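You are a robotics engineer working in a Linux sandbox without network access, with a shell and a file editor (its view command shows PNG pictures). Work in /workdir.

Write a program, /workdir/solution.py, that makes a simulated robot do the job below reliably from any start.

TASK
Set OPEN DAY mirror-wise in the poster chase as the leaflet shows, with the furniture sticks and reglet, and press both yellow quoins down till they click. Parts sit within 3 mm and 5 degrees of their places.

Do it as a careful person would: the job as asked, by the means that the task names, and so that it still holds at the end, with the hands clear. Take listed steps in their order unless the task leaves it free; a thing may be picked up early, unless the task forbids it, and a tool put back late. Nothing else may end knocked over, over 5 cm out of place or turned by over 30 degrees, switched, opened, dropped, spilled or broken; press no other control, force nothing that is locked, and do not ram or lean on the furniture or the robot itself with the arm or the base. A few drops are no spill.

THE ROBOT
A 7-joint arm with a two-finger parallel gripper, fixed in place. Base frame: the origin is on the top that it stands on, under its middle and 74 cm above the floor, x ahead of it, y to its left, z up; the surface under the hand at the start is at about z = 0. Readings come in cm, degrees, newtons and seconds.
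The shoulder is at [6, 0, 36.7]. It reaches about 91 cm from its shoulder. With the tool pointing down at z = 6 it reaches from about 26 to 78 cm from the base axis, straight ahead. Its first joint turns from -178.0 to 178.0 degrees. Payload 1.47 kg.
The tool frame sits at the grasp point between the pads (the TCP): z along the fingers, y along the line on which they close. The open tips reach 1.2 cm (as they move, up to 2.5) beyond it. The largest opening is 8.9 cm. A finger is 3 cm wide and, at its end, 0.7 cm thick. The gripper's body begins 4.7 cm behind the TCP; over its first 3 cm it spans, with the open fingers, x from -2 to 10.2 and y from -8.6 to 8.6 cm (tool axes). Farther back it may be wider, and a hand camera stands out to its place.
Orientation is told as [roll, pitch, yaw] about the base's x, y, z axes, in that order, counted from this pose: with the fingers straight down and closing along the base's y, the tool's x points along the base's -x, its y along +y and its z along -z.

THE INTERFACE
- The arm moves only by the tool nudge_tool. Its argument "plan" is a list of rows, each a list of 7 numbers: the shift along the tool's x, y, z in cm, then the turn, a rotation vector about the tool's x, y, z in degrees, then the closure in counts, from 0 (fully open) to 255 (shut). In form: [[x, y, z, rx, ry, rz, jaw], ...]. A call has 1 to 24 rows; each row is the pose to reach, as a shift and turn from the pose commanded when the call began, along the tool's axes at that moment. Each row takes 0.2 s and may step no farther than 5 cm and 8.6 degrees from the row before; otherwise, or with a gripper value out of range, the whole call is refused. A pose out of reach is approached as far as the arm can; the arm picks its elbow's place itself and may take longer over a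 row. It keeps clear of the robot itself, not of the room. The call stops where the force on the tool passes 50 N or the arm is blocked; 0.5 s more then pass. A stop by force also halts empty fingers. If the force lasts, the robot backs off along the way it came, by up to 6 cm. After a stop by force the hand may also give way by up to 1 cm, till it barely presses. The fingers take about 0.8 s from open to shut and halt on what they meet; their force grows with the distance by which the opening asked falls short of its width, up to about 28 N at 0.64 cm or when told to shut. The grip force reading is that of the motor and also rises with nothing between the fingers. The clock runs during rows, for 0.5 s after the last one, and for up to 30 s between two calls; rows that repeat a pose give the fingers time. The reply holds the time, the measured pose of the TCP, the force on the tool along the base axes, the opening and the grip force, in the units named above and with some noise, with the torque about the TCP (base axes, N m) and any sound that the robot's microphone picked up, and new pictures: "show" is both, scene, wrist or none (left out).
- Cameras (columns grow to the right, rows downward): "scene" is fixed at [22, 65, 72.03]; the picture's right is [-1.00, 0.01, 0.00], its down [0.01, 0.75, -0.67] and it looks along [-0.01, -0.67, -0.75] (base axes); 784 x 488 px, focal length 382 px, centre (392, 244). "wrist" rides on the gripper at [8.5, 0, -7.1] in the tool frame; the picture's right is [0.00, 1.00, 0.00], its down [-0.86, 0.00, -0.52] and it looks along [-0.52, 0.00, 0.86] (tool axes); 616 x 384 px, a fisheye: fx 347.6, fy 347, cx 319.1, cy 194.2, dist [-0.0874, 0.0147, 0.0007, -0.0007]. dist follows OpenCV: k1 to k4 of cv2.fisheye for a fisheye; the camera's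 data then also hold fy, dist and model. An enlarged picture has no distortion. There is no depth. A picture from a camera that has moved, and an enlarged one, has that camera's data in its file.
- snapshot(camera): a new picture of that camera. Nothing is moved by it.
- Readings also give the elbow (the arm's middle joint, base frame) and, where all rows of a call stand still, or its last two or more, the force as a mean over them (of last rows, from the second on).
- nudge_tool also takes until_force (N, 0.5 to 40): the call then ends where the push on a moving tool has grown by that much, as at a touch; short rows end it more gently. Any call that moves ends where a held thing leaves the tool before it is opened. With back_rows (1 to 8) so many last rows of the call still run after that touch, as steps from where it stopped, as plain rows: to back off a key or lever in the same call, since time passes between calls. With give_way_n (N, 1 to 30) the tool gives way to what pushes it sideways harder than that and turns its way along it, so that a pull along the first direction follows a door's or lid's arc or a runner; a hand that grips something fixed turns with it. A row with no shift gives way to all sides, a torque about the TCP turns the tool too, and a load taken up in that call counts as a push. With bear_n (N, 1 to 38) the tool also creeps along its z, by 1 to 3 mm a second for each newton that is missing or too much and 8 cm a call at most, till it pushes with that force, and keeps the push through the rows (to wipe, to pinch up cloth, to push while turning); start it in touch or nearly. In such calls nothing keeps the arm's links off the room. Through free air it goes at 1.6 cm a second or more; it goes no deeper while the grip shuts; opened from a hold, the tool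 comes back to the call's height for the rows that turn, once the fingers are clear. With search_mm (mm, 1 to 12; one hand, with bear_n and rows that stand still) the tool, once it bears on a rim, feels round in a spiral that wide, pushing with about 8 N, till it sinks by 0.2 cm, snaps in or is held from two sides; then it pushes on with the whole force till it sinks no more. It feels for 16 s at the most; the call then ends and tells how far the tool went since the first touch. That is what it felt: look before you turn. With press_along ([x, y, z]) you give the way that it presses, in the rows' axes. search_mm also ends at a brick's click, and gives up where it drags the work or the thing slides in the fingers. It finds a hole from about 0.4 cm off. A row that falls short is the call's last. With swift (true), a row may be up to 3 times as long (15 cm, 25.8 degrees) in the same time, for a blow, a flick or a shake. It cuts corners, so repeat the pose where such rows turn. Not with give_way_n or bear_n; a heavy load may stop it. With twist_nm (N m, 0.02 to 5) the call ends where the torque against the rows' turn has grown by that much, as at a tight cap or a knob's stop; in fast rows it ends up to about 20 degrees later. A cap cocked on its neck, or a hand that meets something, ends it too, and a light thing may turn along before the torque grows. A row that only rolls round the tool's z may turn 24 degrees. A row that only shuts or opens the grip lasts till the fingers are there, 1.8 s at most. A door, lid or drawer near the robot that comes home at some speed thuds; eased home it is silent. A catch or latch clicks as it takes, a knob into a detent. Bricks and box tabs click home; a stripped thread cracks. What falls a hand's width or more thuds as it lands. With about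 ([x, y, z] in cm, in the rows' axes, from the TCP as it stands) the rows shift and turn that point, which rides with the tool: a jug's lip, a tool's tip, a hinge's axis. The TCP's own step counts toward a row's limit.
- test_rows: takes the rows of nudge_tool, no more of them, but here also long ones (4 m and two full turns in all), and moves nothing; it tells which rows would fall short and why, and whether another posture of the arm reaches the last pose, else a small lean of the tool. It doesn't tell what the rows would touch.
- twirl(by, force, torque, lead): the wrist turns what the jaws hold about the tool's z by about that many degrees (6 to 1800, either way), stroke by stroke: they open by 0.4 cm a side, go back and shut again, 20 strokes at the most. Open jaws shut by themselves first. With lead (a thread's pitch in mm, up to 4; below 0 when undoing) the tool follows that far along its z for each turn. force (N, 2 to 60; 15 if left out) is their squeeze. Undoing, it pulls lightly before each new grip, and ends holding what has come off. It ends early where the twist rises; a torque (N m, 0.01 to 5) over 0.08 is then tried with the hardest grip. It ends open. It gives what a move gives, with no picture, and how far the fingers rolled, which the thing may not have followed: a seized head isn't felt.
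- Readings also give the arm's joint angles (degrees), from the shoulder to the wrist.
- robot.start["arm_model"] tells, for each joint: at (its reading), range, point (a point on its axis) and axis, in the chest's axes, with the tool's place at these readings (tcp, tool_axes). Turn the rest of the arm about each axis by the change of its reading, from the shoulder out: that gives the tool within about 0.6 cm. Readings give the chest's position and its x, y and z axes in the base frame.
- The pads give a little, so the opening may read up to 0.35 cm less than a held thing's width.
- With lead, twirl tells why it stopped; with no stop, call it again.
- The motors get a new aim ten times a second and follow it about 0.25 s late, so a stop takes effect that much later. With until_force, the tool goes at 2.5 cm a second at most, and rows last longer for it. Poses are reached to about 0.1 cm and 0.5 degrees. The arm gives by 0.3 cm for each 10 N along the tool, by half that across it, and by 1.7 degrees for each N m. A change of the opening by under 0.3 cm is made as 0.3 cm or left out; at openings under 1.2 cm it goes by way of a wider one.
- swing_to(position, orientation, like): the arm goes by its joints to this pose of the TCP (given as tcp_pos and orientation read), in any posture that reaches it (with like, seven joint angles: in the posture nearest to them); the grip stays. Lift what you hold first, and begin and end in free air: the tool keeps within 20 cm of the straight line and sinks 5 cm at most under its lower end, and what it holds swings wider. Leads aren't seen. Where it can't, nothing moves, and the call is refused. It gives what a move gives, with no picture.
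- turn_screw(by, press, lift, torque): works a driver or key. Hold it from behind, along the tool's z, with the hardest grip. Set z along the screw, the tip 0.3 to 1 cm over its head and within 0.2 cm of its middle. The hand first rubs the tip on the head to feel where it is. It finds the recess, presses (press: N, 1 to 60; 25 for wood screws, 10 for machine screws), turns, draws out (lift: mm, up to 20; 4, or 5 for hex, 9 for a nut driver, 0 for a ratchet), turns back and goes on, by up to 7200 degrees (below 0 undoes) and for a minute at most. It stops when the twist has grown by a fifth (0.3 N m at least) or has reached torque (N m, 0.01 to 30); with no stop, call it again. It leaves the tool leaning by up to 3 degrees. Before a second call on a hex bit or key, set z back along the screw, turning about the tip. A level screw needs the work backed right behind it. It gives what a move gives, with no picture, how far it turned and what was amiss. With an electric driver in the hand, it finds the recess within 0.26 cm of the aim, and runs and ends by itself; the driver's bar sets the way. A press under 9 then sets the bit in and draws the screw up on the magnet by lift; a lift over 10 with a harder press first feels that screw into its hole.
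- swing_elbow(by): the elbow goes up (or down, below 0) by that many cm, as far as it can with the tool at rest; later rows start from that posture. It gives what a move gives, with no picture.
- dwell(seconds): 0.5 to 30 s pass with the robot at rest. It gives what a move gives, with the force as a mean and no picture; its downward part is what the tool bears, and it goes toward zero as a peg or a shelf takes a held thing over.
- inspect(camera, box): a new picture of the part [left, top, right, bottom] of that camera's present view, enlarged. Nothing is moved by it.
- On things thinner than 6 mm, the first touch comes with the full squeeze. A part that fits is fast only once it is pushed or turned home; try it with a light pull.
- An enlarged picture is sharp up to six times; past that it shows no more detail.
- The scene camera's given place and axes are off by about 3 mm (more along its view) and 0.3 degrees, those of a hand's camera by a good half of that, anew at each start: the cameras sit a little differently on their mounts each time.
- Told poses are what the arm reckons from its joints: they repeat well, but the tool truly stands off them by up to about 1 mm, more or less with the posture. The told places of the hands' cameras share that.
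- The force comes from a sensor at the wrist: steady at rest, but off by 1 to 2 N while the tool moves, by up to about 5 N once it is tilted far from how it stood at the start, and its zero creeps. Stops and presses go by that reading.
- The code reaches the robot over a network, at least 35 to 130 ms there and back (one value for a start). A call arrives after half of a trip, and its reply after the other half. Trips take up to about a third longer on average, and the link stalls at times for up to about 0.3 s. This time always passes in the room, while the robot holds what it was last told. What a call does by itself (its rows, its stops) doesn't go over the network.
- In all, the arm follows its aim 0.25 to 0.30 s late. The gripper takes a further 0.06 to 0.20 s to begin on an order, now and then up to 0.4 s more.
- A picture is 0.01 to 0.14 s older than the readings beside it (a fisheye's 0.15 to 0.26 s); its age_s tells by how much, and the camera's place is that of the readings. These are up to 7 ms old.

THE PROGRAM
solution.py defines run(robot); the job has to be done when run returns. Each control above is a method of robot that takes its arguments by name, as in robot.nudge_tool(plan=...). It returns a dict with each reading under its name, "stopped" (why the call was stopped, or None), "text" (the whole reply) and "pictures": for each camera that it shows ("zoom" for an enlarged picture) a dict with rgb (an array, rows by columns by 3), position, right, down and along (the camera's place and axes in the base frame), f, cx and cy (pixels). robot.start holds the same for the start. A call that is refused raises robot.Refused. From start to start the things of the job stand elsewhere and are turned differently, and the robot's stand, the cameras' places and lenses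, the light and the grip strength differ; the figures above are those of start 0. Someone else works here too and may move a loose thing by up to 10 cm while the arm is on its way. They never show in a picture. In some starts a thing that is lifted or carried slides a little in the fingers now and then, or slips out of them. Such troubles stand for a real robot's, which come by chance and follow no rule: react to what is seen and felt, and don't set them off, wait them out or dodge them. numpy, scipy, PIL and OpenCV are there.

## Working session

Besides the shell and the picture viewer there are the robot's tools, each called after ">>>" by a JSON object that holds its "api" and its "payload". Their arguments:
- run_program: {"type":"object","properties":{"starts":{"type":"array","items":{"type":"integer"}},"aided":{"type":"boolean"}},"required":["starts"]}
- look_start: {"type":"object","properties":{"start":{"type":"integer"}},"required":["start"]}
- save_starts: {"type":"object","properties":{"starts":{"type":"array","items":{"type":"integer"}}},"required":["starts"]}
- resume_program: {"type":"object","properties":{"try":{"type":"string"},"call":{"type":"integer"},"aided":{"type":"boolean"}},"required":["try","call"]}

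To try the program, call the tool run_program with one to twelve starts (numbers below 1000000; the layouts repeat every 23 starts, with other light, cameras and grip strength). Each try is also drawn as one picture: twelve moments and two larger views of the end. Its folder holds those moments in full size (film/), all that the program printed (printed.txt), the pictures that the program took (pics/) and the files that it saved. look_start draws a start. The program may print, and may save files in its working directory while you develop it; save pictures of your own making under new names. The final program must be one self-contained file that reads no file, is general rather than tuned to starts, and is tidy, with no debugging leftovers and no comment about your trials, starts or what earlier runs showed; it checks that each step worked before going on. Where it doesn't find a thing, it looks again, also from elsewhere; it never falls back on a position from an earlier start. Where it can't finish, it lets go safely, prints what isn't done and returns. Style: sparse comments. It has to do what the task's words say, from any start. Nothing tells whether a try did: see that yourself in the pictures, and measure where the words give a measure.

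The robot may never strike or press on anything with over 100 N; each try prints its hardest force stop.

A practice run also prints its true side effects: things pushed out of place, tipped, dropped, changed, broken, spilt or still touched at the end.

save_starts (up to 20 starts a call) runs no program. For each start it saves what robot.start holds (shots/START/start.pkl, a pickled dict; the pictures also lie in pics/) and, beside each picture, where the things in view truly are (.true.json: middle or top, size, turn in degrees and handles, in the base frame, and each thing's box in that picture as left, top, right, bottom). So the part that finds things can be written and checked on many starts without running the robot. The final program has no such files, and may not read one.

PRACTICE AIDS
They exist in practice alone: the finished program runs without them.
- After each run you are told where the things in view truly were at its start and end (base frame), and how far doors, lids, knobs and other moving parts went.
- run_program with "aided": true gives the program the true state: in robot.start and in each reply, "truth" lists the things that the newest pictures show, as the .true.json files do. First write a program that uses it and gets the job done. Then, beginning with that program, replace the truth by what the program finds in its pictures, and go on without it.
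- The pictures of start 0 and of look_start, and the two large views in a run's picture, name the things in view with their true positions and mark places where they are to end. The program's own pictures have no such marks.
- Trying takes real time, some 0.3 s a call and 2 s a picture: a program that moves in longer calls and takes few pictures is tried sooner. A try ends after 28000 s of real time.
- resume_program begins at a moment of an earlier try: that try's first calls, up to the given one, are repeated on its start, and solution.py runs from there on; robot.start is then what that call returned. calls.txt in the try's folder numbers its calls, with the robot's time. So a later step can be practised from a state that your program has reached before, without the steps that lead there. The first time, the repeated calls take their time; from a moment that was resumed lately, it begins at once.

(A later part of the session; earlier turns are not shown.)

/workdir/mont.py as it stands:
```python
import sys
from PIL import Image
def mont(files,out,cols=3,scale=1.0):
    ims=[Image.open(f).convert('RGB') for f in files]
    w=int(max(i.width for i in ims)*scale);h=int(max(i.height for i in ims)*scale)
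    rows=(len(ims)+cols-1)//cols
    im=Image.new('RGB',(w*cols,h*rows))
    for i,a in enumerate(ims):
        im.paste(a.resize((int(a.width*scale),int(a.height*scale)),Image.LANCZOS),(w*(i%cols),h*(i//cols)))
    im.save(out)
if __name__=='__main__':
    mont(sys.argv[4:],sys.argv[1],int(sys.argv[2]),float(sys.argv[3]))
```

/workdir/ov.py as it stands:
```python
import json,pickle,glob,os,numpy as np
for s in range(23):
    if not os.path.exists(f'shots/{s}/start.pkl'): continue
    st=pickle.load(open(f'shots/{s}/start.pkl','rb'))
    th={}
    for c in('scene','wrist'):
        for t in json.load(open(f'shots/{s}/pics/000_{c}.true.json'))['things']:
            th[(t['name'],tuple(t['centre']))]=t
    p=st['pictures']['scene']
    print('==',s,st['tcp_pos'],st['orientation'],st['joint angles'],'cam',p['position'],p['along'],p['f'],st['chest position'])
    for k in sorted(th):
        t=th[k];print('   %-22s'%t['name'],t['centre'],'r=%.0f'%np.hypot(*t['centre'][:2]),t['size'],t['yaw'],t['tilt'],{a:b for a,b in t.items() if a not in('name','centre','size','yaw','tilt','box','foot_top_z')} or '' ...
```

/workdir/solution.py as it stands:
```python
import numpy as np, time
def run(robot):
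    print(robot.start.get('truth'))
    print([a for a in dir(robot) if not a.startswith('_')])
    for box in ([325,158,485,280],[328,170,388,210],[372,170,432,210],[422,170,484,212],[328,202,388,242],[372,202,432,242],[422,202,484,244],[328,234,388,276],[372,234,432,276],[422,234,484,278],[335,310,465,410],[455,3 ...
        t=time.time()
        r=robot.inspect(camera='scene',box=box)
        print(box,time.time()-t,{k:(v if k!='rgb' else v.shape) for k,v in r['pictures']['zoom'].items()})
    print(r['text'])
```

View /workdir/my/leaf.png

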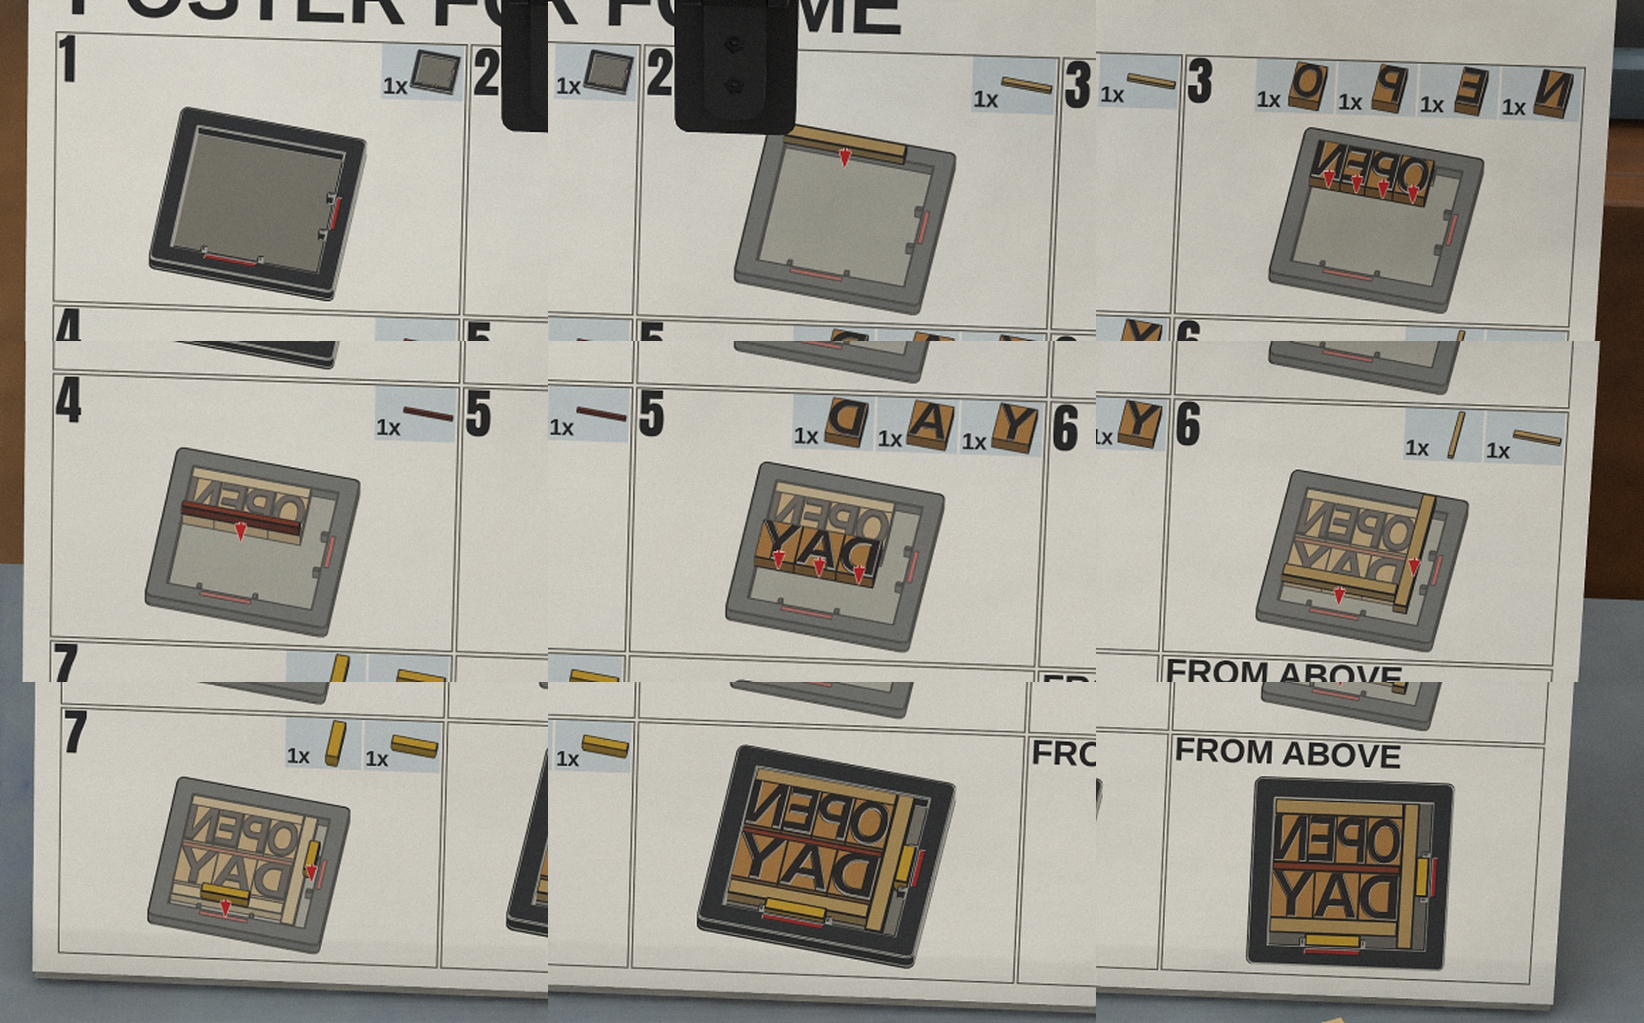

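View /workdir/my/ch.png

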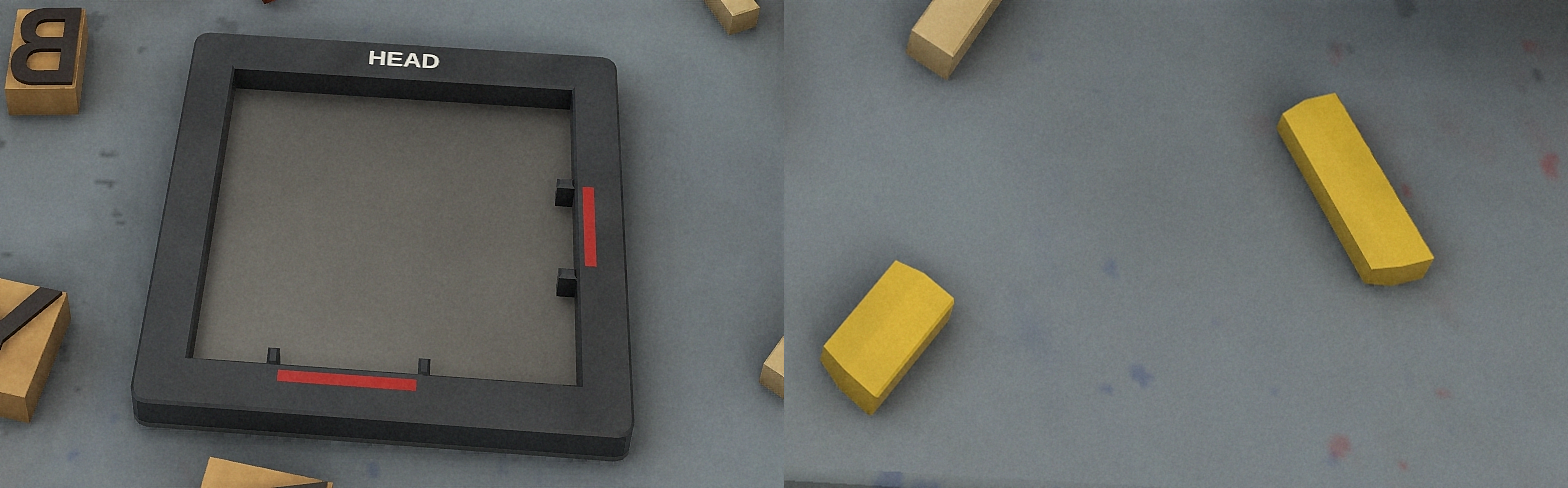

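```bash
cd /workdir
cat > xlib.py <<'E'
import numpy as np, time, pickle, cv2
from scipy.spatial.transform import Rotation as Rot
R0=np.diag([-1.,1,-1])
def Rz(a): return Rot.from_euler('z',a,degrees=True).as_matrix()
def Ry(a): return Rot.from_euler('y',a,degrees=True).as_matrix()
def Rx(a): return Rot.from_euler('x',a,degrees=True).as_matrix()
def tool(az,lean=0,roll=0):
    # az: direction of the tool's x (camera side); lean>0 tips point toward az
    return Rz(az+180)@R0@Ry(lean)@Rx(roll)
def rpy(R): return Rot.from_matrix(R@R0).as_euler('xyz',degrees=True)
class X:
    def __init__(s,robot):
        s.r=robot; s.jaw=0; s.take(robot.start); s.pics=[]
    def take(s,r):
        s.last=r
        if 'tcp_pos' in r:
            s.p=np.array(r['tcp_pos']); s.R=Rot.from_euler('xyz',r['orientation'],degrees=True).as_matrix()@R0; s.q=r['joint angles']; s.w=r['gripper_width']
        return r
    def rows(s,p,R,step=4,ang=8):
        d=s.R.T@(np.array(p,float)-s.p); w=Rot.from_matrix(s.R.T@R).as_rotvec(degrees=True)
        n=max(1,int(np.ceil(max(np.linalg.norm(d)/step,np.linalg.norm(w)/ang))))
        return [[*map(float,d*k/n),*map(float,w*k/n),s.jaw] for k in range(1,n+1)]
    def go(s,p=None,R=None,jaw=None,step=4,ang=8,**kw):
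        p=s.p.copy() if p is None else p; R=s.R if R is None else R
        if jaw is not None: s.jaw=jaw
        for _ in range(4):
            rows=s.rows(p,R,step,ang)
            r=s.take(s.r.nudge_tool(plan=rows[:24],**kw))
            if len(rows)<=24 or r['stopped']: break
        return r
    def swing(s,p,R,like=None):
        kw={} if like is None else {'like':[float(a) for a in like]}
        return s.take(s.r.swing_to(position=[float(a) for a in p],orientation=[float(a) for a in rpy(R)],**kw))
    def snap(s,cam='wrist',box=None,tag=''):
        r=s.r.snapshot(camera=cam) if box is None else s.r.inspect(camera=cam,box=[int(b) for b in box])
        pic=dict(list(r['pictures'].values())[0]); pic.update(p=s.p.copy(),R=s.R.copy(),w=s.w,tag=tag,cam=cam,box=box,truth=r.get('truth'),q=s.q)
        s.pics.append(pic); return pic
    def save(s): pickle.dump(s.pics,open('pics.pkl','wb'))
def project(pic,P):
    P=np.asarray(P,float); d=(P-pic['position'])@np.array([pic['right'],pic['down'],pic['along']]).T
    if pic.get('model')=='fisheye':
        r=np.hypot(d[...,0],d[...,1])+1e-12; t=np.arctan2(r,d[...,2]); k=pic['dist']
        td=t*(1+k[0]*t**2+k[1]*t**4+k[2]*t**6+k[3]*t**8); s=td/r
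    else: s=1/d[...,2]
    return np.stack([pic['f']*d[...,0]*s+pic['cx'],pic.get('fy',pic['f'])*d[...,1]*s+pic['cy']],-1)
E
cat xlib.py - > solution.py <<'E'
def run(robot):
    x=X(robot); sc=robot.start['pictures']['scene']
    t0=time.time()
    r=x.go([43,0,38]); print(r['text'],time.time()-t0)
    r=x.swing([40,14,35],tool(20),[20,0,0,120,0,60,0]); print(r['text'],time.time()-t0)
    # chase from straight above
    def view(t,az,dist,lean=31.3):
        R=tool(az,lean); al=R@np.array([-.5195,0,.8545]); c=np.array(t)-al*dist
        return c-R@np.array([8.5,0,-7.1]),R
    r=x.go(*view([40.5,14.5,2],0,24)); print(r['tcp_pos'],r['orientation'],r['joint angles'],view([40.5,14.5,2],0,24)[0])
    x.snap(tag='chase'); p=x.snap(box=[150,30,490,360],tag='chase')
    print({k:v for k,v in p.items() if k not in('rgb','truth')},p['rgb'].shape)
    for b in ([170,40,330,200],[310,40,470,200],[170,190,330,350],[310,190,470,350]):
        p=x.snap(box=b,tag='chase')
    print({k:v for k,v in p.items() if k not in('rgb','truth')},p['rgb'].shape)
    for az in (90,-90):
        x.go(*view([40.5,14.5,2],az/2,24,10));x.go(*view([40.5,14.5,2],az,24,10)); x.snap(tag='chase'); x.snap(box=[150,30,490,360],tag='chase')
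    x.go([36,25,20],tool(20))
    for az,lean in ((48,31.3),(48,-10),(138,0),(48,0),(-42,0)):
        x.go(*view([26.5,30.9,.6],az,19,lean)); x.snap(tag='sq'); x.snap(box=[259,154,379,234],tag='sq')
    # finger depth
    x.go([35,33,12],tool(90))
    for jaw in (0,60,110,160,205,230,255):
        x.go([35.5,34,5],tool(90),jaw=jaw); x.go(jaw=jaw)
        r=x.go([35.5,34,0.8],tool(90),step=.2,until_force=3)
        print(jaw,r['gripper_width'],r['tcp_pos'],r['wrist_force'],r['grip_force'],r['stopped'],r['clock'])
        if jaw in(110,205,255):
            c=project(sc,x.p+[0,0,4]); x.snap('scene',[c[0]-65,c[1]-40,c[0]+65,c[1]+40],tag='finger'); x.snap(tag='finger')
        x.go([35.5,34,5],tool(90))
    print(r['text'])
    x.save(); print(time.time()-t0)
E
```

```text
(no output)
```

>>> {"api": "run_program", "payload": {"starts": [7]}}

```text
start 7: the program ran to its end; ended at 92 s after 68 calls; force stops 0; side effects: none; picture: runs/005_start7/film.png
truly, at the start (base frame, cm): poster chase middle [40.5, 14.5, 1.0], turned 179.0 degrees; letter o block middle [74.0, 8.2, 1.2], turned 143.0 degrees; letter p block middle [84.5, 22.7, 1.2], turned 172.0 degrees; letter e block middle [65.5, 20.5, 1.2], turned -28.0 degrees; letter n block middle [53.8, -2.0, 1.2], turned 80.0 degrees; letter d block middle [84.1, 4.9, 1.2], turned -141.0 degrees; letter a block middle [45.4, 29.4, 1.2], turned -99.0 degrees; letter y block middle [57.2, 21.6, 1.2], turned 170.0 degrees; short furniture stick middle [19.9, 16.0, 0.8], turned -127.0 degrees; short furniture stick middle [25.8, -5.1, 0.8], turned -65.0 degrees; thin reglet middle [42.1, -3.2, 0.8], turned -149.0 degrees; long furniture stick middle [19.4, -0.9, 0.8], turned 88.0 degrees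; long quoin middle [10.7, 25.3, 0.6], turned -74.0 degrees; short quoin middle [26.5, 30.9, 0.6], turned -42.0 degrees; leaflet middle [41.0, -23.4, 13.3], turned 180.0 degrees; letter b block middle [58.0, 5.9, 1.2], turned -176.0 degrees
truly, at the end (base frame, cm): poster chase middle [40.5, 14.5, 1.0], turned 179.0 degrees; letter o block middle [74.0, 8.2, 1.2], turned 143.0 degrees; letter p block middle [84.5, 22.7, 1.2], turned 172.0 degrees; letter e block middle [65.5, 20.5, 1.2], turned -28.0 degrees; letter n block middle [53.8, -2.0, 1.2], turned 80.0 degrees; letter d block middle [84.1, 4.9, 1.2], turned -141.0 degrees; letter a block middle [45.4, 29.4, 1.2], turned -99.0 degrees; letter y block middle [57.2, 21.6, 1.2], turned 170.0 degrees; short furniture stick middle [19.9, 16.0, 0.8], turned -127.0 degrees; short furniture stick middle [25.8, -5.1, 0.8], turned -65.0 degrees; long furniture stick middle [19.4, -0.9, 0.8], turned 88.0 degrees; long quoin middle [10.7, 25.3, 0.6], turned -74.0 degrees; short quoin middle [26.5, 30.9, 0.6], turned -42.0 degrees; letter b block middle [58.0, 5.9, 1.2], turned -176.0 degrees; letter v block middle [74.4, 23.5, 1.2], turned -178.0 degrees
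), 'down': array([-1.    , -0.0018,  0.0019]), 'along': array([-0.0018, -0.0051, -1.    ]), 'f': 1109.2, 'cx': 32.8, 'cy': 14.2, 'age_s': 0.182, 'p': array([36.82, 14.48, 15.53]), 'R': array([[ 0.85626187,  0.0016876 ,  0.51653922],
       [ 0.00298893, -0.99999411, -0.0016876 ],
       [ 0.51653333,  0.00298893, -0.85626187]]), 'w': 8.89, 'tag': 'chase', 'cam': 'wrist', 'box': [310, 190, 470, 350], 'q': [31.7, -7.4, -10.8, 161.5, -107.2, 12.5, 125.0]} (616, 616, 3)
0 8.89 [35.62, 34.0, 1.23] [-0.4, 0.1, 0.6] 0.5 stopped in row 22: the force on the tool changed by as much as was asked; the commanded pose now lies on the row's line, as far along as the tool got 49.2
60 6.8 [35.5, 34.04, 1.93] [-0.2, -0.1, 0.4] 0.6 stopped in row 18: the force on the tool changed by as much as was asked; the commanded pose now lies on the row's line, as far along as the tool got 56.6
110 5.08 [35.55, 34.01, 2.28] [-0.2, 0.2, 0.3] 0.4 stopped in row 17: the force on the tool changed by as much as was asked; the commanded pose now lies on the row's line, as far along as the tool got 63.6
160 3.28 [35.49, 34.08, 2.47] [-0.6, -0.2, 0.8] 0.1 stopped in row 15: the force on the tool changed by as much as was asked; the commanded pose now lies on the row's line, as far along as the tool got 70.5
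205 1.69 [35.59, 34.01, 2.53] [0.0, -0.1, 0.6] 0.1 stopped in row 15: the force on the tool changed by as much as was asked; the commanded pose now lies on the row's line, as far along as the tool got 76.7
230 0.79 [35.55, 34.01, 2.49] [-0.3, -0.2, 0.1] 0.0 stopped in row 15: the force on the tool changed by as much as was asked; the commanded pose now lies on the row's line, as far along as the tool got 83.7
255 0.0 [35.54, 34.08, 2.42] [-0.3, 0.1, 0.4] 22.3 stopped in row 15: the force on the tool changed by as much as was asked; the commanded pose now lies on the row's line, as far along as the tool got 90.5
clock: 90.5
tcp_pos: [35.54, 34.08, 2.42]
orientation: [-0.1, -0.2, -89.9]
wrist_force: [-0.3, 0.1, 0.4]
ft_torque: [-0.04, -0.04, 0.01]
gripper_width: 0.0
grip_force: 22.3
joint angles: [166.0, -64.8, -119.2, 123.0, -81.5, 53.2, 9.4]
elbow: [33.91, -2.21, 46.91]
joints allow a turn about the tool's z of: [170.0, -180.0]
chest position: [-0.0, 0.01, 36.7]
chest axes: [[1.0, 0.0, 0.0], [0.0, 1.0, 0.0], [0.0, 0.0, 1.0]]
stopped in row 15: the force on the tool changed by as much as was asked; the commanded pose now lies on the row's line, as far along as the tool got
57.30163073539734
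```

```bash
cd /workdir; D=runs/005_start7; ls $D $D/pics | tr '\n' ' '; head -c 2500 $D/printed.txt; ls $D/pics/*.png > /tmp/l; python3 mont.py my/a.png 3 0.85 $(ls $D/pics/*zoom.png | head -6); python3 mont.py my/b.png 3 0.8 $(ls $D/pics/*zoom.png | sed -n 8,12p) $(ls $D/pics/*wrist.png | tail -3);python3 mont.py my/c.png 3 0.7 $(ls $D/pics/*zoom.png | tail -3)
```

```text
runs/005_start7: calls.txt film film.png pics pics.pkl printed.txt solution.py  runs/005_start7/pics: 000_scene.json 000_scene.png 000_wrist.json 000_wrist.png 005_wrist.json 005_wrist.png 006_zoom.json 006_zoom.png 007_zoom.json 007_zoom.png 008_zoom.json 008_zoom.png 009_zoom.json 009_zoom.png 010_zoom.json 010_zoom.png 014_wrist.json 014_wrist.png 015_zoom.json 015_zoom.png 019_wrist.json 019_wrist.png 020_zoom.json 020_zoom.png 024_wrist.json 024_wrist.png 025_zoom.json 025_zoom.png 028_wrist.json 028_wrist.png 029_zoom.json 029_zoom.png 031_wrist.json 031_wrist.png 032_zoom.json 032_zoom.png 035_wrist.json 035_wrist.png 036_zoom.json 036_zoom.png 038_wrist.json 038_wrist.png 039_zoom.json 039_zoom.png 056_zoom.json 056_zoom.png 057_wrist.json 057_wrist.png 068_zoom.json 068_zoom.png 069_wrist.json 069_wrist.png 080_zoom.json 080_zoom.png 081_wrist.json 081_wrist.png clock: 1.6
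tcp_pos: [43.03, 0.05, 38.04]
orientation: [-0.2, -0.1, -0.2]
wrist_force: [-0.1, 0.0, -0.4]
ft_torque: [0.0, -0.03, 0.01]
gripper_width: 8.89
grip_force: 0.0
joint angles: [-50.0, -29.5, 41.2, 128.3, 19.4, 75.4, 162.4]
elbow: [1.6, 10.59, 64.19]
joints allow a turn about the tool's z of: [60.0, -360.0]
chest position: [-0.0, 0.01, 36.7]
chest axes: [[1.0, 0.0001, 0.0], [-0.0001, 1.0, 0.0], [0.0, 0.0, 1.0]] 1.8875737190246582
clock: 5.6
tcp_pos: [39.99, 13.97, 35.02]
orientation: [-0.1, 0.2, -160.1]
wrist_force: [0.0, 0.1, 0.2]
ft_torque: [-0.01, 0.0, 0.0]
gripper_width: 8.89
grip_force: 0.0
joint angles: [20.3, -20.8, 1.7, 133.8, 0.8, 66.7, 1.8]
elbow: [0.8, -1.81, 66.01]
chest position: [-0.0, 0.01, 36.7]
chest axes: [[1.0, 0.0, 0.0], [0.0, 1.0, 0.0], [0.0, 0.0, 1.0]] 3.449512243270874
[36.82, 14.48, 15.53] [0.2, 31.1, -179.8] [31.7, -7.4, -10.8, 161.5, -107.2, 12.5, 125.0] [36.92478039 14.5        15.51803583]
{'position': array([40.64, 14.51, 26.06]), 'right': array([ 0.0018, -1.    ,  0.0046]), 'down': array([-1.    , -0.0018,  0.002 ]), 'along': array([-0.0018, -0.0046, -1.    ]), 'f': 498.3, 'cx': 305.7, 'cy': 306.0, 'age_s': 0.195, 'p': array([36.82, 14.48, 15.53]), 'R': array([[ 0.85626187,  0.0016876 ,  0.51653922],
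       [ 0.00298893, -0.99999411, -0.0016876 ],
       [ 0.51653333,  0.00298893, -0.85626187]]), 'w': 8.89, 'tag': 'chase', 'cam': 'wrist', 'box': [150, 30, 490, 360], 'q': [31.7, -7.4, -10.8, 161.5, -107.2, 12.5, 125.0]} (616, 616, 3)
{'position': array([40.65, 14.5 , 26.07]), 'right': array([ 0.0019, -1.    ,  0.0051]), 'down': array([-1.    , -0.0018,  0.0019]), 'along': array([-0.0018, -0.0051, -1.    ]), 'f': 1109.2, 'cx': 32.8, 'cy': 14.2, 'age_s': 0.182, 'p': array([36.82, 14.48, 15.53]), 'R': array([[ 0.85626187,  0.0016876 ,  0.51653922],
       [ 0.00298893, -0.99999411, -0.0016876 ],
       [ 0.51653333,  0.00298893, -0.85626187]]), 'w': 8.89, 'tag': 'chase', 'cam': 'wrist', 'box': [310, 190, 470, 350], 'q': [31.7, -7.4, -10.8, 161.5, -107.2, 12.5, 125.0]} (616, 616, 3)
0 8.89 [35.62, 34.0, 1.23] [-0.4, 0.1, 0.6] 0.5 stopped in row 22: the force on the tool changed by as much as was asked; the commanded pose now lies on the row's line, as far along as the tool got 49.2
60 6.8 [35.5, 34.04, 1.93] [-0.2, -0.1, 0.4] 0.6 stopped in row 18: the force on the tool changed by as much as was asked; the commanded pose now lies on the row's line, as far along as the tool got 56.6
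110 5.08 [35.55, 34.01, 2.28] [-0.2, 0.2, 0
```

View /workdir/my/a.png

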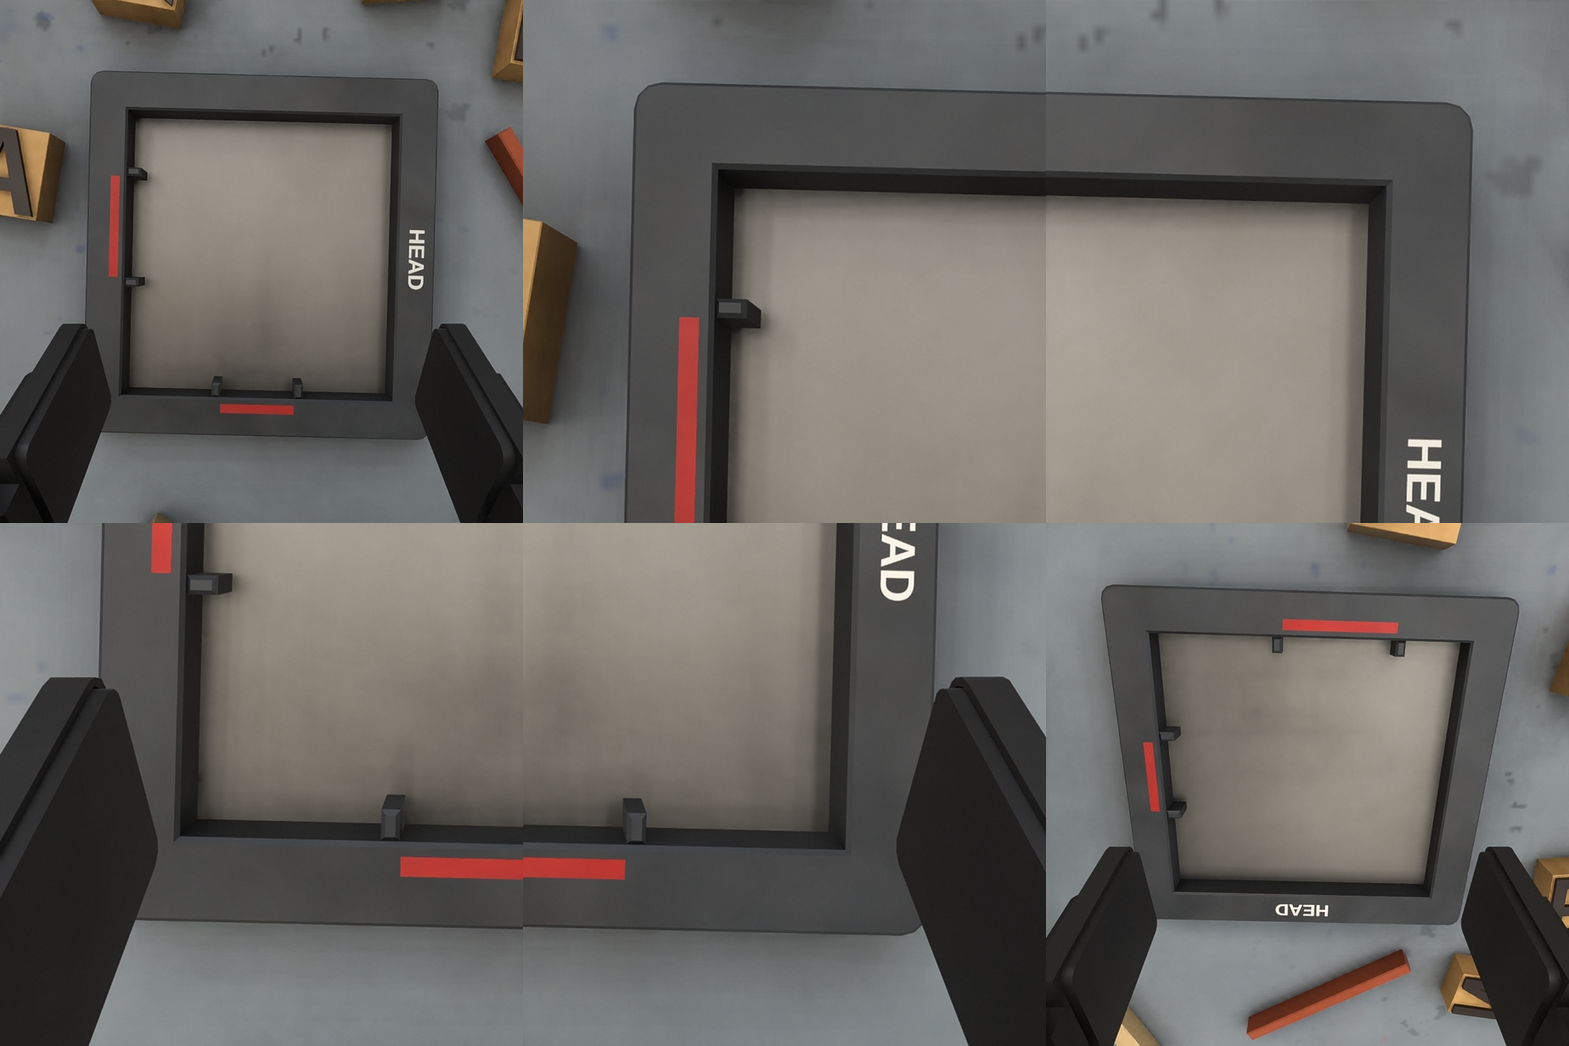

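View /workdir/my/b.png

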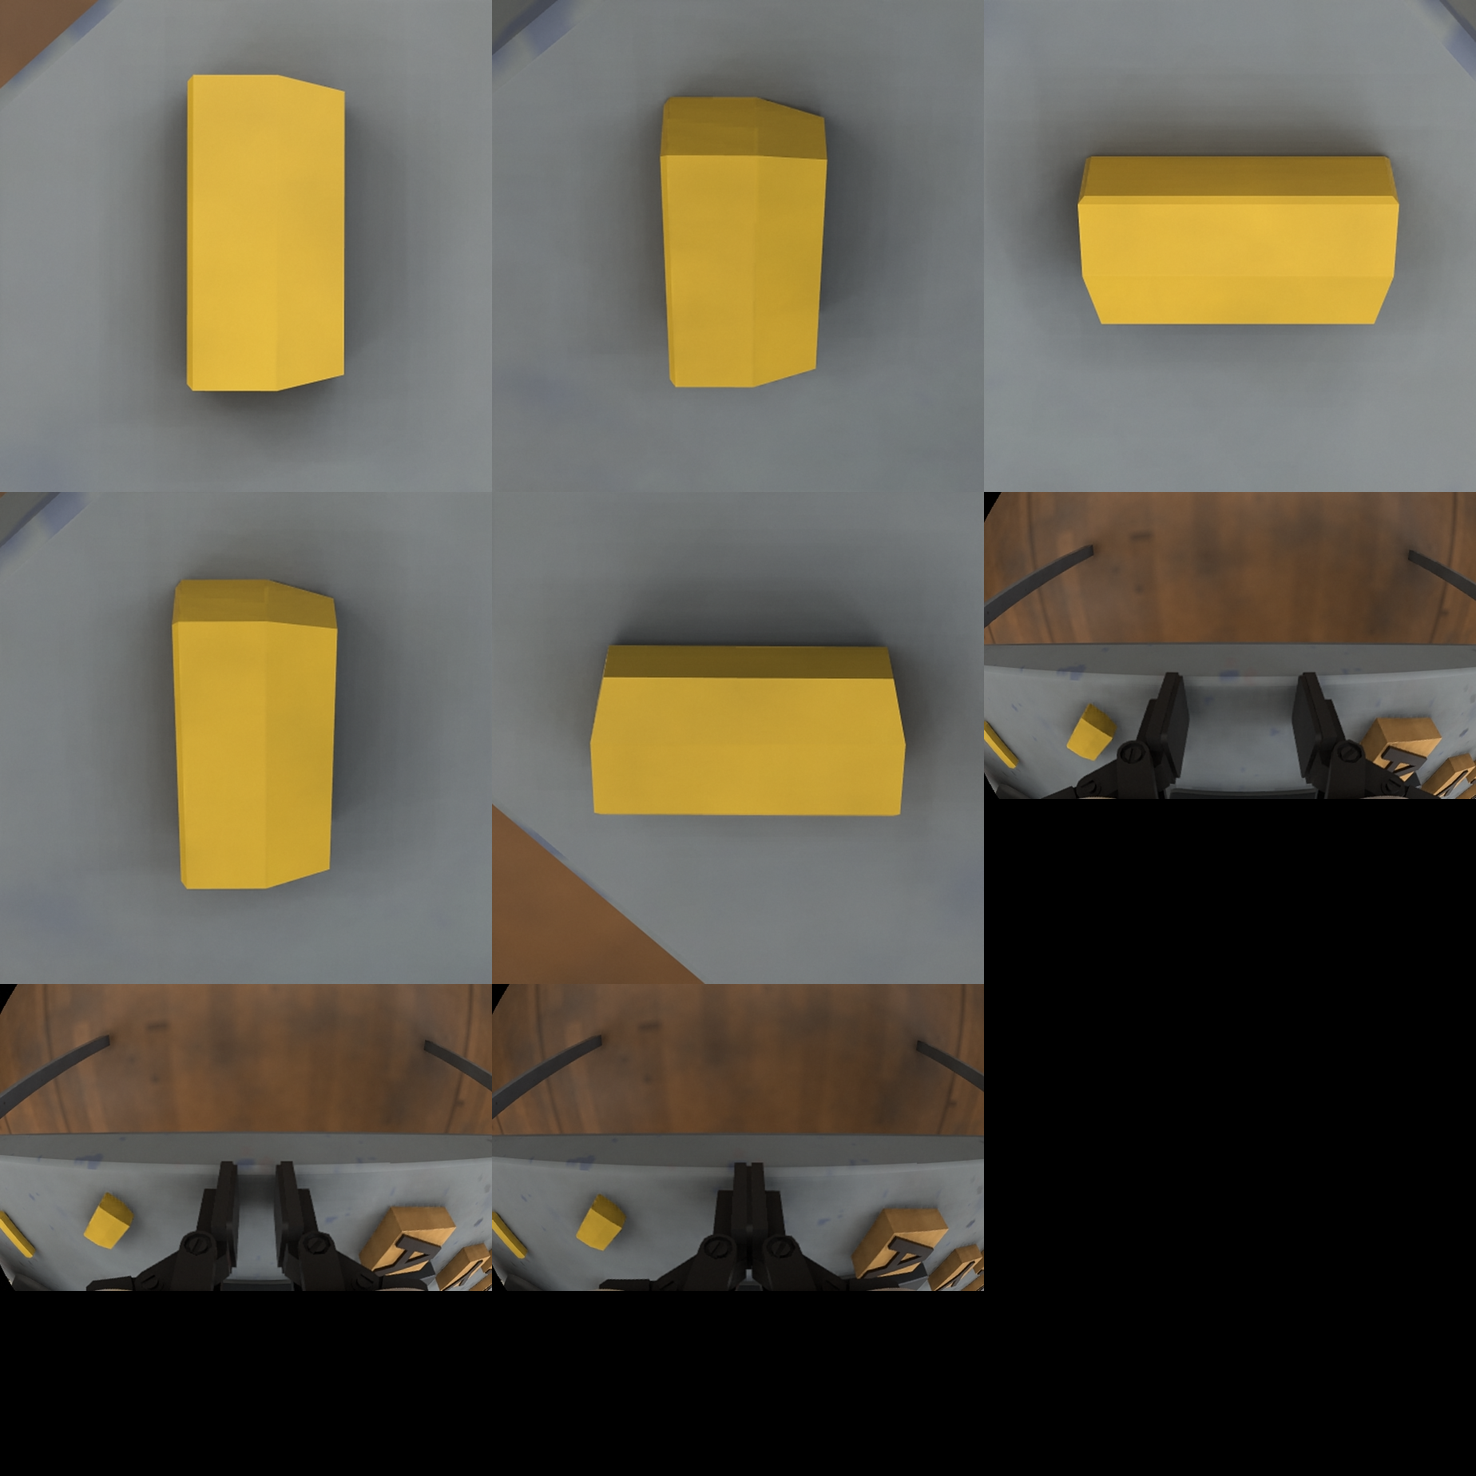

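View /workdir/my/c.png

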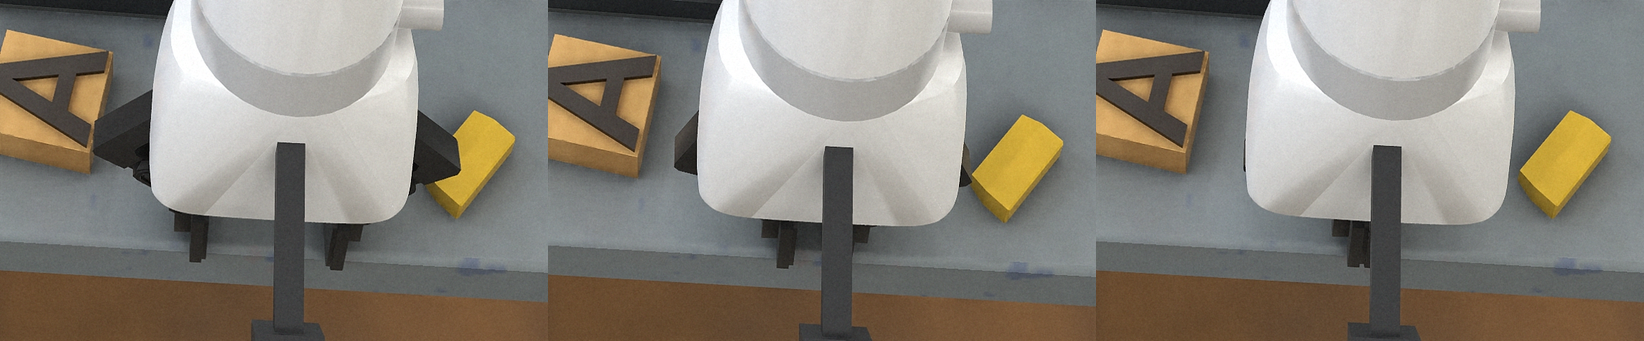

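```bash
cd /workdir
cat xlib.py - > solution.py <<'E'
def run(robot):
    x=X(robot); sc=robot.start['pictures']['scene']
    T={}
    for t in robot.start['truth']: T.setdefault(t['name'],t)
    x.go([43,0,38]); x.swing([40,14,35],tool(20),[20,0,0,120,0,60,0])
    def view(t,az,dist,lean=31.3):
        R=tool(az,lean); al=R@np.array([-.5195,0,.8545]); c=np.array(t)-al*dist
        return c-R@np.array([8.5,0,-7.1]),R
    # gripper side on to the scene camera
    p=np.array([42,30,45.]); d=p-sc['position']; d/=np.linalg.norm(d)
    z=np.array([1.,0,0]); z-=d*(z@d); z/=np.linalg.norm(z)
    Ra=np.array([-d,np.cross(z,-d),z]).T
    for R,jaws in ((Ra,(0,110,205,255)),(Ra@Rz(90),(0,205)),(Ra@Rz(180),(0,110,205))):
        try: x.swing(p+z*4,R,x.q)
        except robot.Refused as e: print(e); continue
        for j in jaws:
            x.go(jaw=j); x.go(jaw=j)
            c=project(sc,x.p-z*1); x.snap('scene',[c[0]-65,c[1]-40,c[0]+65,c[1]+40],tag='finger')
            if j in(0,205): c=project(sc,x.p-z*9); x.snap('scene',[c[0]-190,c[1]-118,c[0]+190,c[1]+118],tag='hand')
    x.go(jaw=0)
    x.swing([40,14,38],tool(20),[20,0,0,120,0,60,0])
    for az in (0,-30,-60,-90):
        x.go([40*np.cos(np.radians(az)),40*np.sin(np.radians(az)),38],tool(az,35)); x.snap(tag='survey'); print(x.q)
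    x.swing([41,5,38],tool(-90,55),[0,0,0,120,0,60,90]); x.snap(tag='leaf'); x.snap(box=[60,10,560,374],tag='leaf')
    x.swing([45,14,35],tool(20),[20,0,0,120,0,60,0])
    T['letter v block']={'centre':[74.4,23.5,1.2],'yaw':-178}
    for n in 'aybneovpd':
        t=T[f'letter {n} block']; c=np.array(t['centre']); c[2]=2.2; az=np.degrees(np.arctan2(c[1],c[0]-6))
        r=x.go(*view(c,az,20)); x.snap(box=[249,124,389,264],tag=n); print(n,x.q,r['stopped'])
        if n in 'ay':
            x.go(*view(c,az,19,-10)); x.snap(box=[249,124,389,264],tag=n+'side');x.go(*view(c,az,20))
    for n in('thin reglet','short furniture stick','long quoin'):
        t=T[n]; c=np.array(t['centre']); az=np.degrees(np.arctan2(c[1],c[0]-6))
        p,R=view(c,az,22,31.3 if 'reg' in n else -5)
        try: x.swing(p,R,[az,0,0,120,0,60,0])
        except robot.Refused as e: print(n,e); continue
        x.snap(tag=n); x.snap(box=[199,74,439,314] if 'quoin' not in n else [259,134,379,254],tag=n); print(n,x.q)
    x.swing([40,0,20],tool(0),[0,0,0,120,0,60,0]); x.snap(tag='plate')
    for lean in(0,-15,-30):
      for az in (0,90):
        for X_ in (26,23,20,17):
            d=x.R.T@(np.array([X_,0,2.6])-x.p); w=Rot.from_matrix(x.R.T@tool(az,lean)).as_rotvec(degrees=True)
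            t0=time.time(); r=robot.test_rows(plan=[[*map(float,d),*map(float,w),180]])
            print(lean,az,X_,round(time.time()-t0,2),r['text'])
    print(r)
    x.save()
E
```

```text
(no output)
```

>>> {"api": "run_program", "payload": {"starts": [7], "aided": true}}

```text
start 7: the program ran to its end; ended at 64 s after 78 calls; force stops 0; side effects: none; picture: runs/006_start7/film.png
truly, at the start (base frame, cm): poster chase middle [40.5, 14.5, 1.0], turned 179.0 degrees; letter o block middle [74.0, 8.2, 1.2], turned 143.0 degrees; letter p block middle [84.5, 22.7, 1.2], turned 172.0 degrees; letter e block middle [65.5, 20.5, 1.2], turned -28.0 degrees; letter n block middle [53.8, -2.0, 1.2], turned 80.0 degrees; letter d block middle [84.1, 4.9, 1.2], turned -141.0 degrees; letter a block middle [45.4, 29.4, 1.2], turned -99.0 degrees; letter y block middle [57.2, 21.6, 1.2], turned 170.0 degrees; short furniture stick middle [19.9, 16.0, 0.8], turned -127.0 degrees; short furniture stick middle [25.8, -5.1, 0.8], turned -65.0 degrees; thin reglet middle [42.1, -3.2, 0.8], turned -149.0 degrees; long furniture stick middle [19.4, -0.9, 0.8], turned 88.0 degrees; long quoin middle [10.7, 25.3, 0.6], turned -74.0 degrees; short quoin middle [26.5, 30.9, 0.6], turned -42.0 degrees; leaflet middle [41.0, -23.4, 13.3], turned 180.0 degrees; letter b block middle [58.0, 5.9, 1.2], turned -176.0 degrees
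truly, at the end (base frame, cm): poster chase middle [40.5, 14.5, 1.0], turned 179.0 degrees; letter o block middle [74.0, 8.2, 1.2], turned 143.0 degrees; letter p block middle [84.5, 22.7, 1.2], turned 172.0 degrees; letter e block middle [65.5, 20.5, 1.2], turned -28.0 degrees; letter n block middle [53.8, -2.0, 1.2], turned 80.0 degrees; letter d block middle [84.1, 4.9, 1.2], turned -141.0 degrees; letter a block middle [45.4, 29.4, 1.2], turned -99.0 degrees; letter y block middle [57.2, 21.6, 1.2], turned 170.0 degrees; short furniture stick middle [19.9, 16.0, 0.8], turned -127.0 degrees; short furniture stick middle [25.8, -5.1, 0.8], turned -65.0 degrees; thin reglet middle [42.1, -3.2, 0.8], turned -149.0 degrees; long furniture stick middle [19.4, -0.9, 0.8], turned 88.0 degrees; long quoin middle [10.7, 25.3, 0.6], turned -74.0 degrees; short quoin middle [26.5, 30.9, 0.6], turned -42.0 degrees; leaflet middle [41.0, -23.4, 13.3], turned 180.0 degrees; letter b block middle [58.0, 5.9, 1.2], turned -176.0 degrees
truly, parts that move: proof press carriage slides from 0 (shut) to 600 (open) mm: 0 at the start, 0 to 0 on the way, 0 at the end; proof press roller turns from 0 (shut) to 360 (open) degrees: 0 at the start, 0 to 0 on the way, 0 at the end
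': None, 'text': "would fall short: row 1 (row 1: the arm would meet the robot's body; short by 5.4 cm and 18.0 degrees; no clear posture reaches the last pose from here)", 'would fall short': "row 1 (row 1: the arm would meet the robot's body; short by 5.4 cm and 18.0 degrees; no clear posture reaches the last pose from here)", 'truth': [{'name': 'poster chase', 'centre': [40.5, 14.5, 1.0], 'size': [20.9, 20.1, 2.0], 'yaw': 179.0, 'tilt': 0, 'foot_top_z': [0.0, 2.0]}, {'name': 'letter o block', 'centre': [74.0, 8.2, 1.2], 'size': [3.7, 5.1, 2.3], 'yaw': 143.0, 'tilt': 0, 'foot_top_z': [0.0, 2.3]}, {'name': 'letter p block', 'centre': [84.5, 22.7, 1.2], 'size': [3.2, 5.1, 2.3], 'yaw': 172.0, 'tilt': 0, 'foot_top_z': [0.0, 2.3]}, {'name': 'letter e block', 'centre': [65.5, 20.5, 1.2], 'size': [2.9, 5.1, 2.3], 'yaw': -28.0, 'tilt': 0, 'foot_top_z': [0.0, 2.3]}, {'name': 'letter n block', 'centre': [53.8, -2.0, 1.2], 'size': [3.6, 5.1, 2.3], 'yaw': 80.0, 'tilt': 0, 'foot_top_z': [0.0, 2.3]}, {'name': 'letter d block', 'centre': [84.1, 4.9, 1.2], 'size': [4.2, 5.1, 2.3], 'yaw': -141.0, 'tilt': 0, 'foot_top_z': [0.0, 2.3]}, {'name': 'letter a block', 'centre': [45.4, 29.4, 1.2], 'size': [4.7, 5.1, 2.3], 'yaw': -99.0, 'tilt': 0, 'foot_top_z': [0.0, 2.3]}, {'name': 'letter y block', 'centre': [57.2, 21.6, 1.2], 'size': [4.5, 5.1, 2.3], 'yaw': 170.0, 'tilt': 0, 'foot_top_z': [0.0, 2.3]}, {'name': 'short furniture stick', 'centre': [19.9, 16.0, 0.8], 'size': [13.5, 1.6, 1.6], 'yaw': -127.0, 'tilt': 0, 'foot_top_z': [0.0, 1.6]}, {'name': 'short furniture stick', 'centre': [25.8, -5.1, 0.8], 'size': [13.5, 1.6, 1.6], 'yaw': -65.0, 'tilt': 0, 'foot_top_z': [0.0, 1.6]}, {'name': 'thin reglet', 'centre': [42.1, -3.2, 0.8], 'size': [13.5, 0.8, 1.6], 'yaw': -149.0, 'tilt': 0, 'foot_top_z':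 [0.0, 1.6]}, {'name': 'long furniture stick', 'centre': [19.4, -0.9, 0.8], 'size': [15.6, 1.6, 1.6], 'yaw': 88.0, 'tilt': 0, 'foot_top_z': [0.0, 1.6]}, {'name': 'long quoin', 'centre': [10.7, 25.3, 0.6], 'size': [5.8, 1.3, 2.1], 'yaw': -74.0, 'tilt': 90, 'foot_top_z': [0.0, 1.3]}, {'name': 'short quoin', 'centre': [26.5, 30.9, 0.6], 'size': [1.3, 4.2, 2.1], 'yaw': -42.0, 'tilt': 90, 'foot_top_z': [0.0, 1.3]}, {'name': 'leaflet', 'centre': [41.0, -23.4, 13.3], 'size': [42.0, 19.3, 26.5], 'yaw': 180.0, 'tilt': 0, 'foot_top_z': [0.0, 26.5]}, {'name': 'letter b block', 'centre': [58.0, 5.9, 1.2], 'size': [3.4, 5.1, 2.3], 'yaw': -176.0, 'tilt': 0, 'foot_top_z': [0.0, 2.3]}], 'pictures': {}}
```

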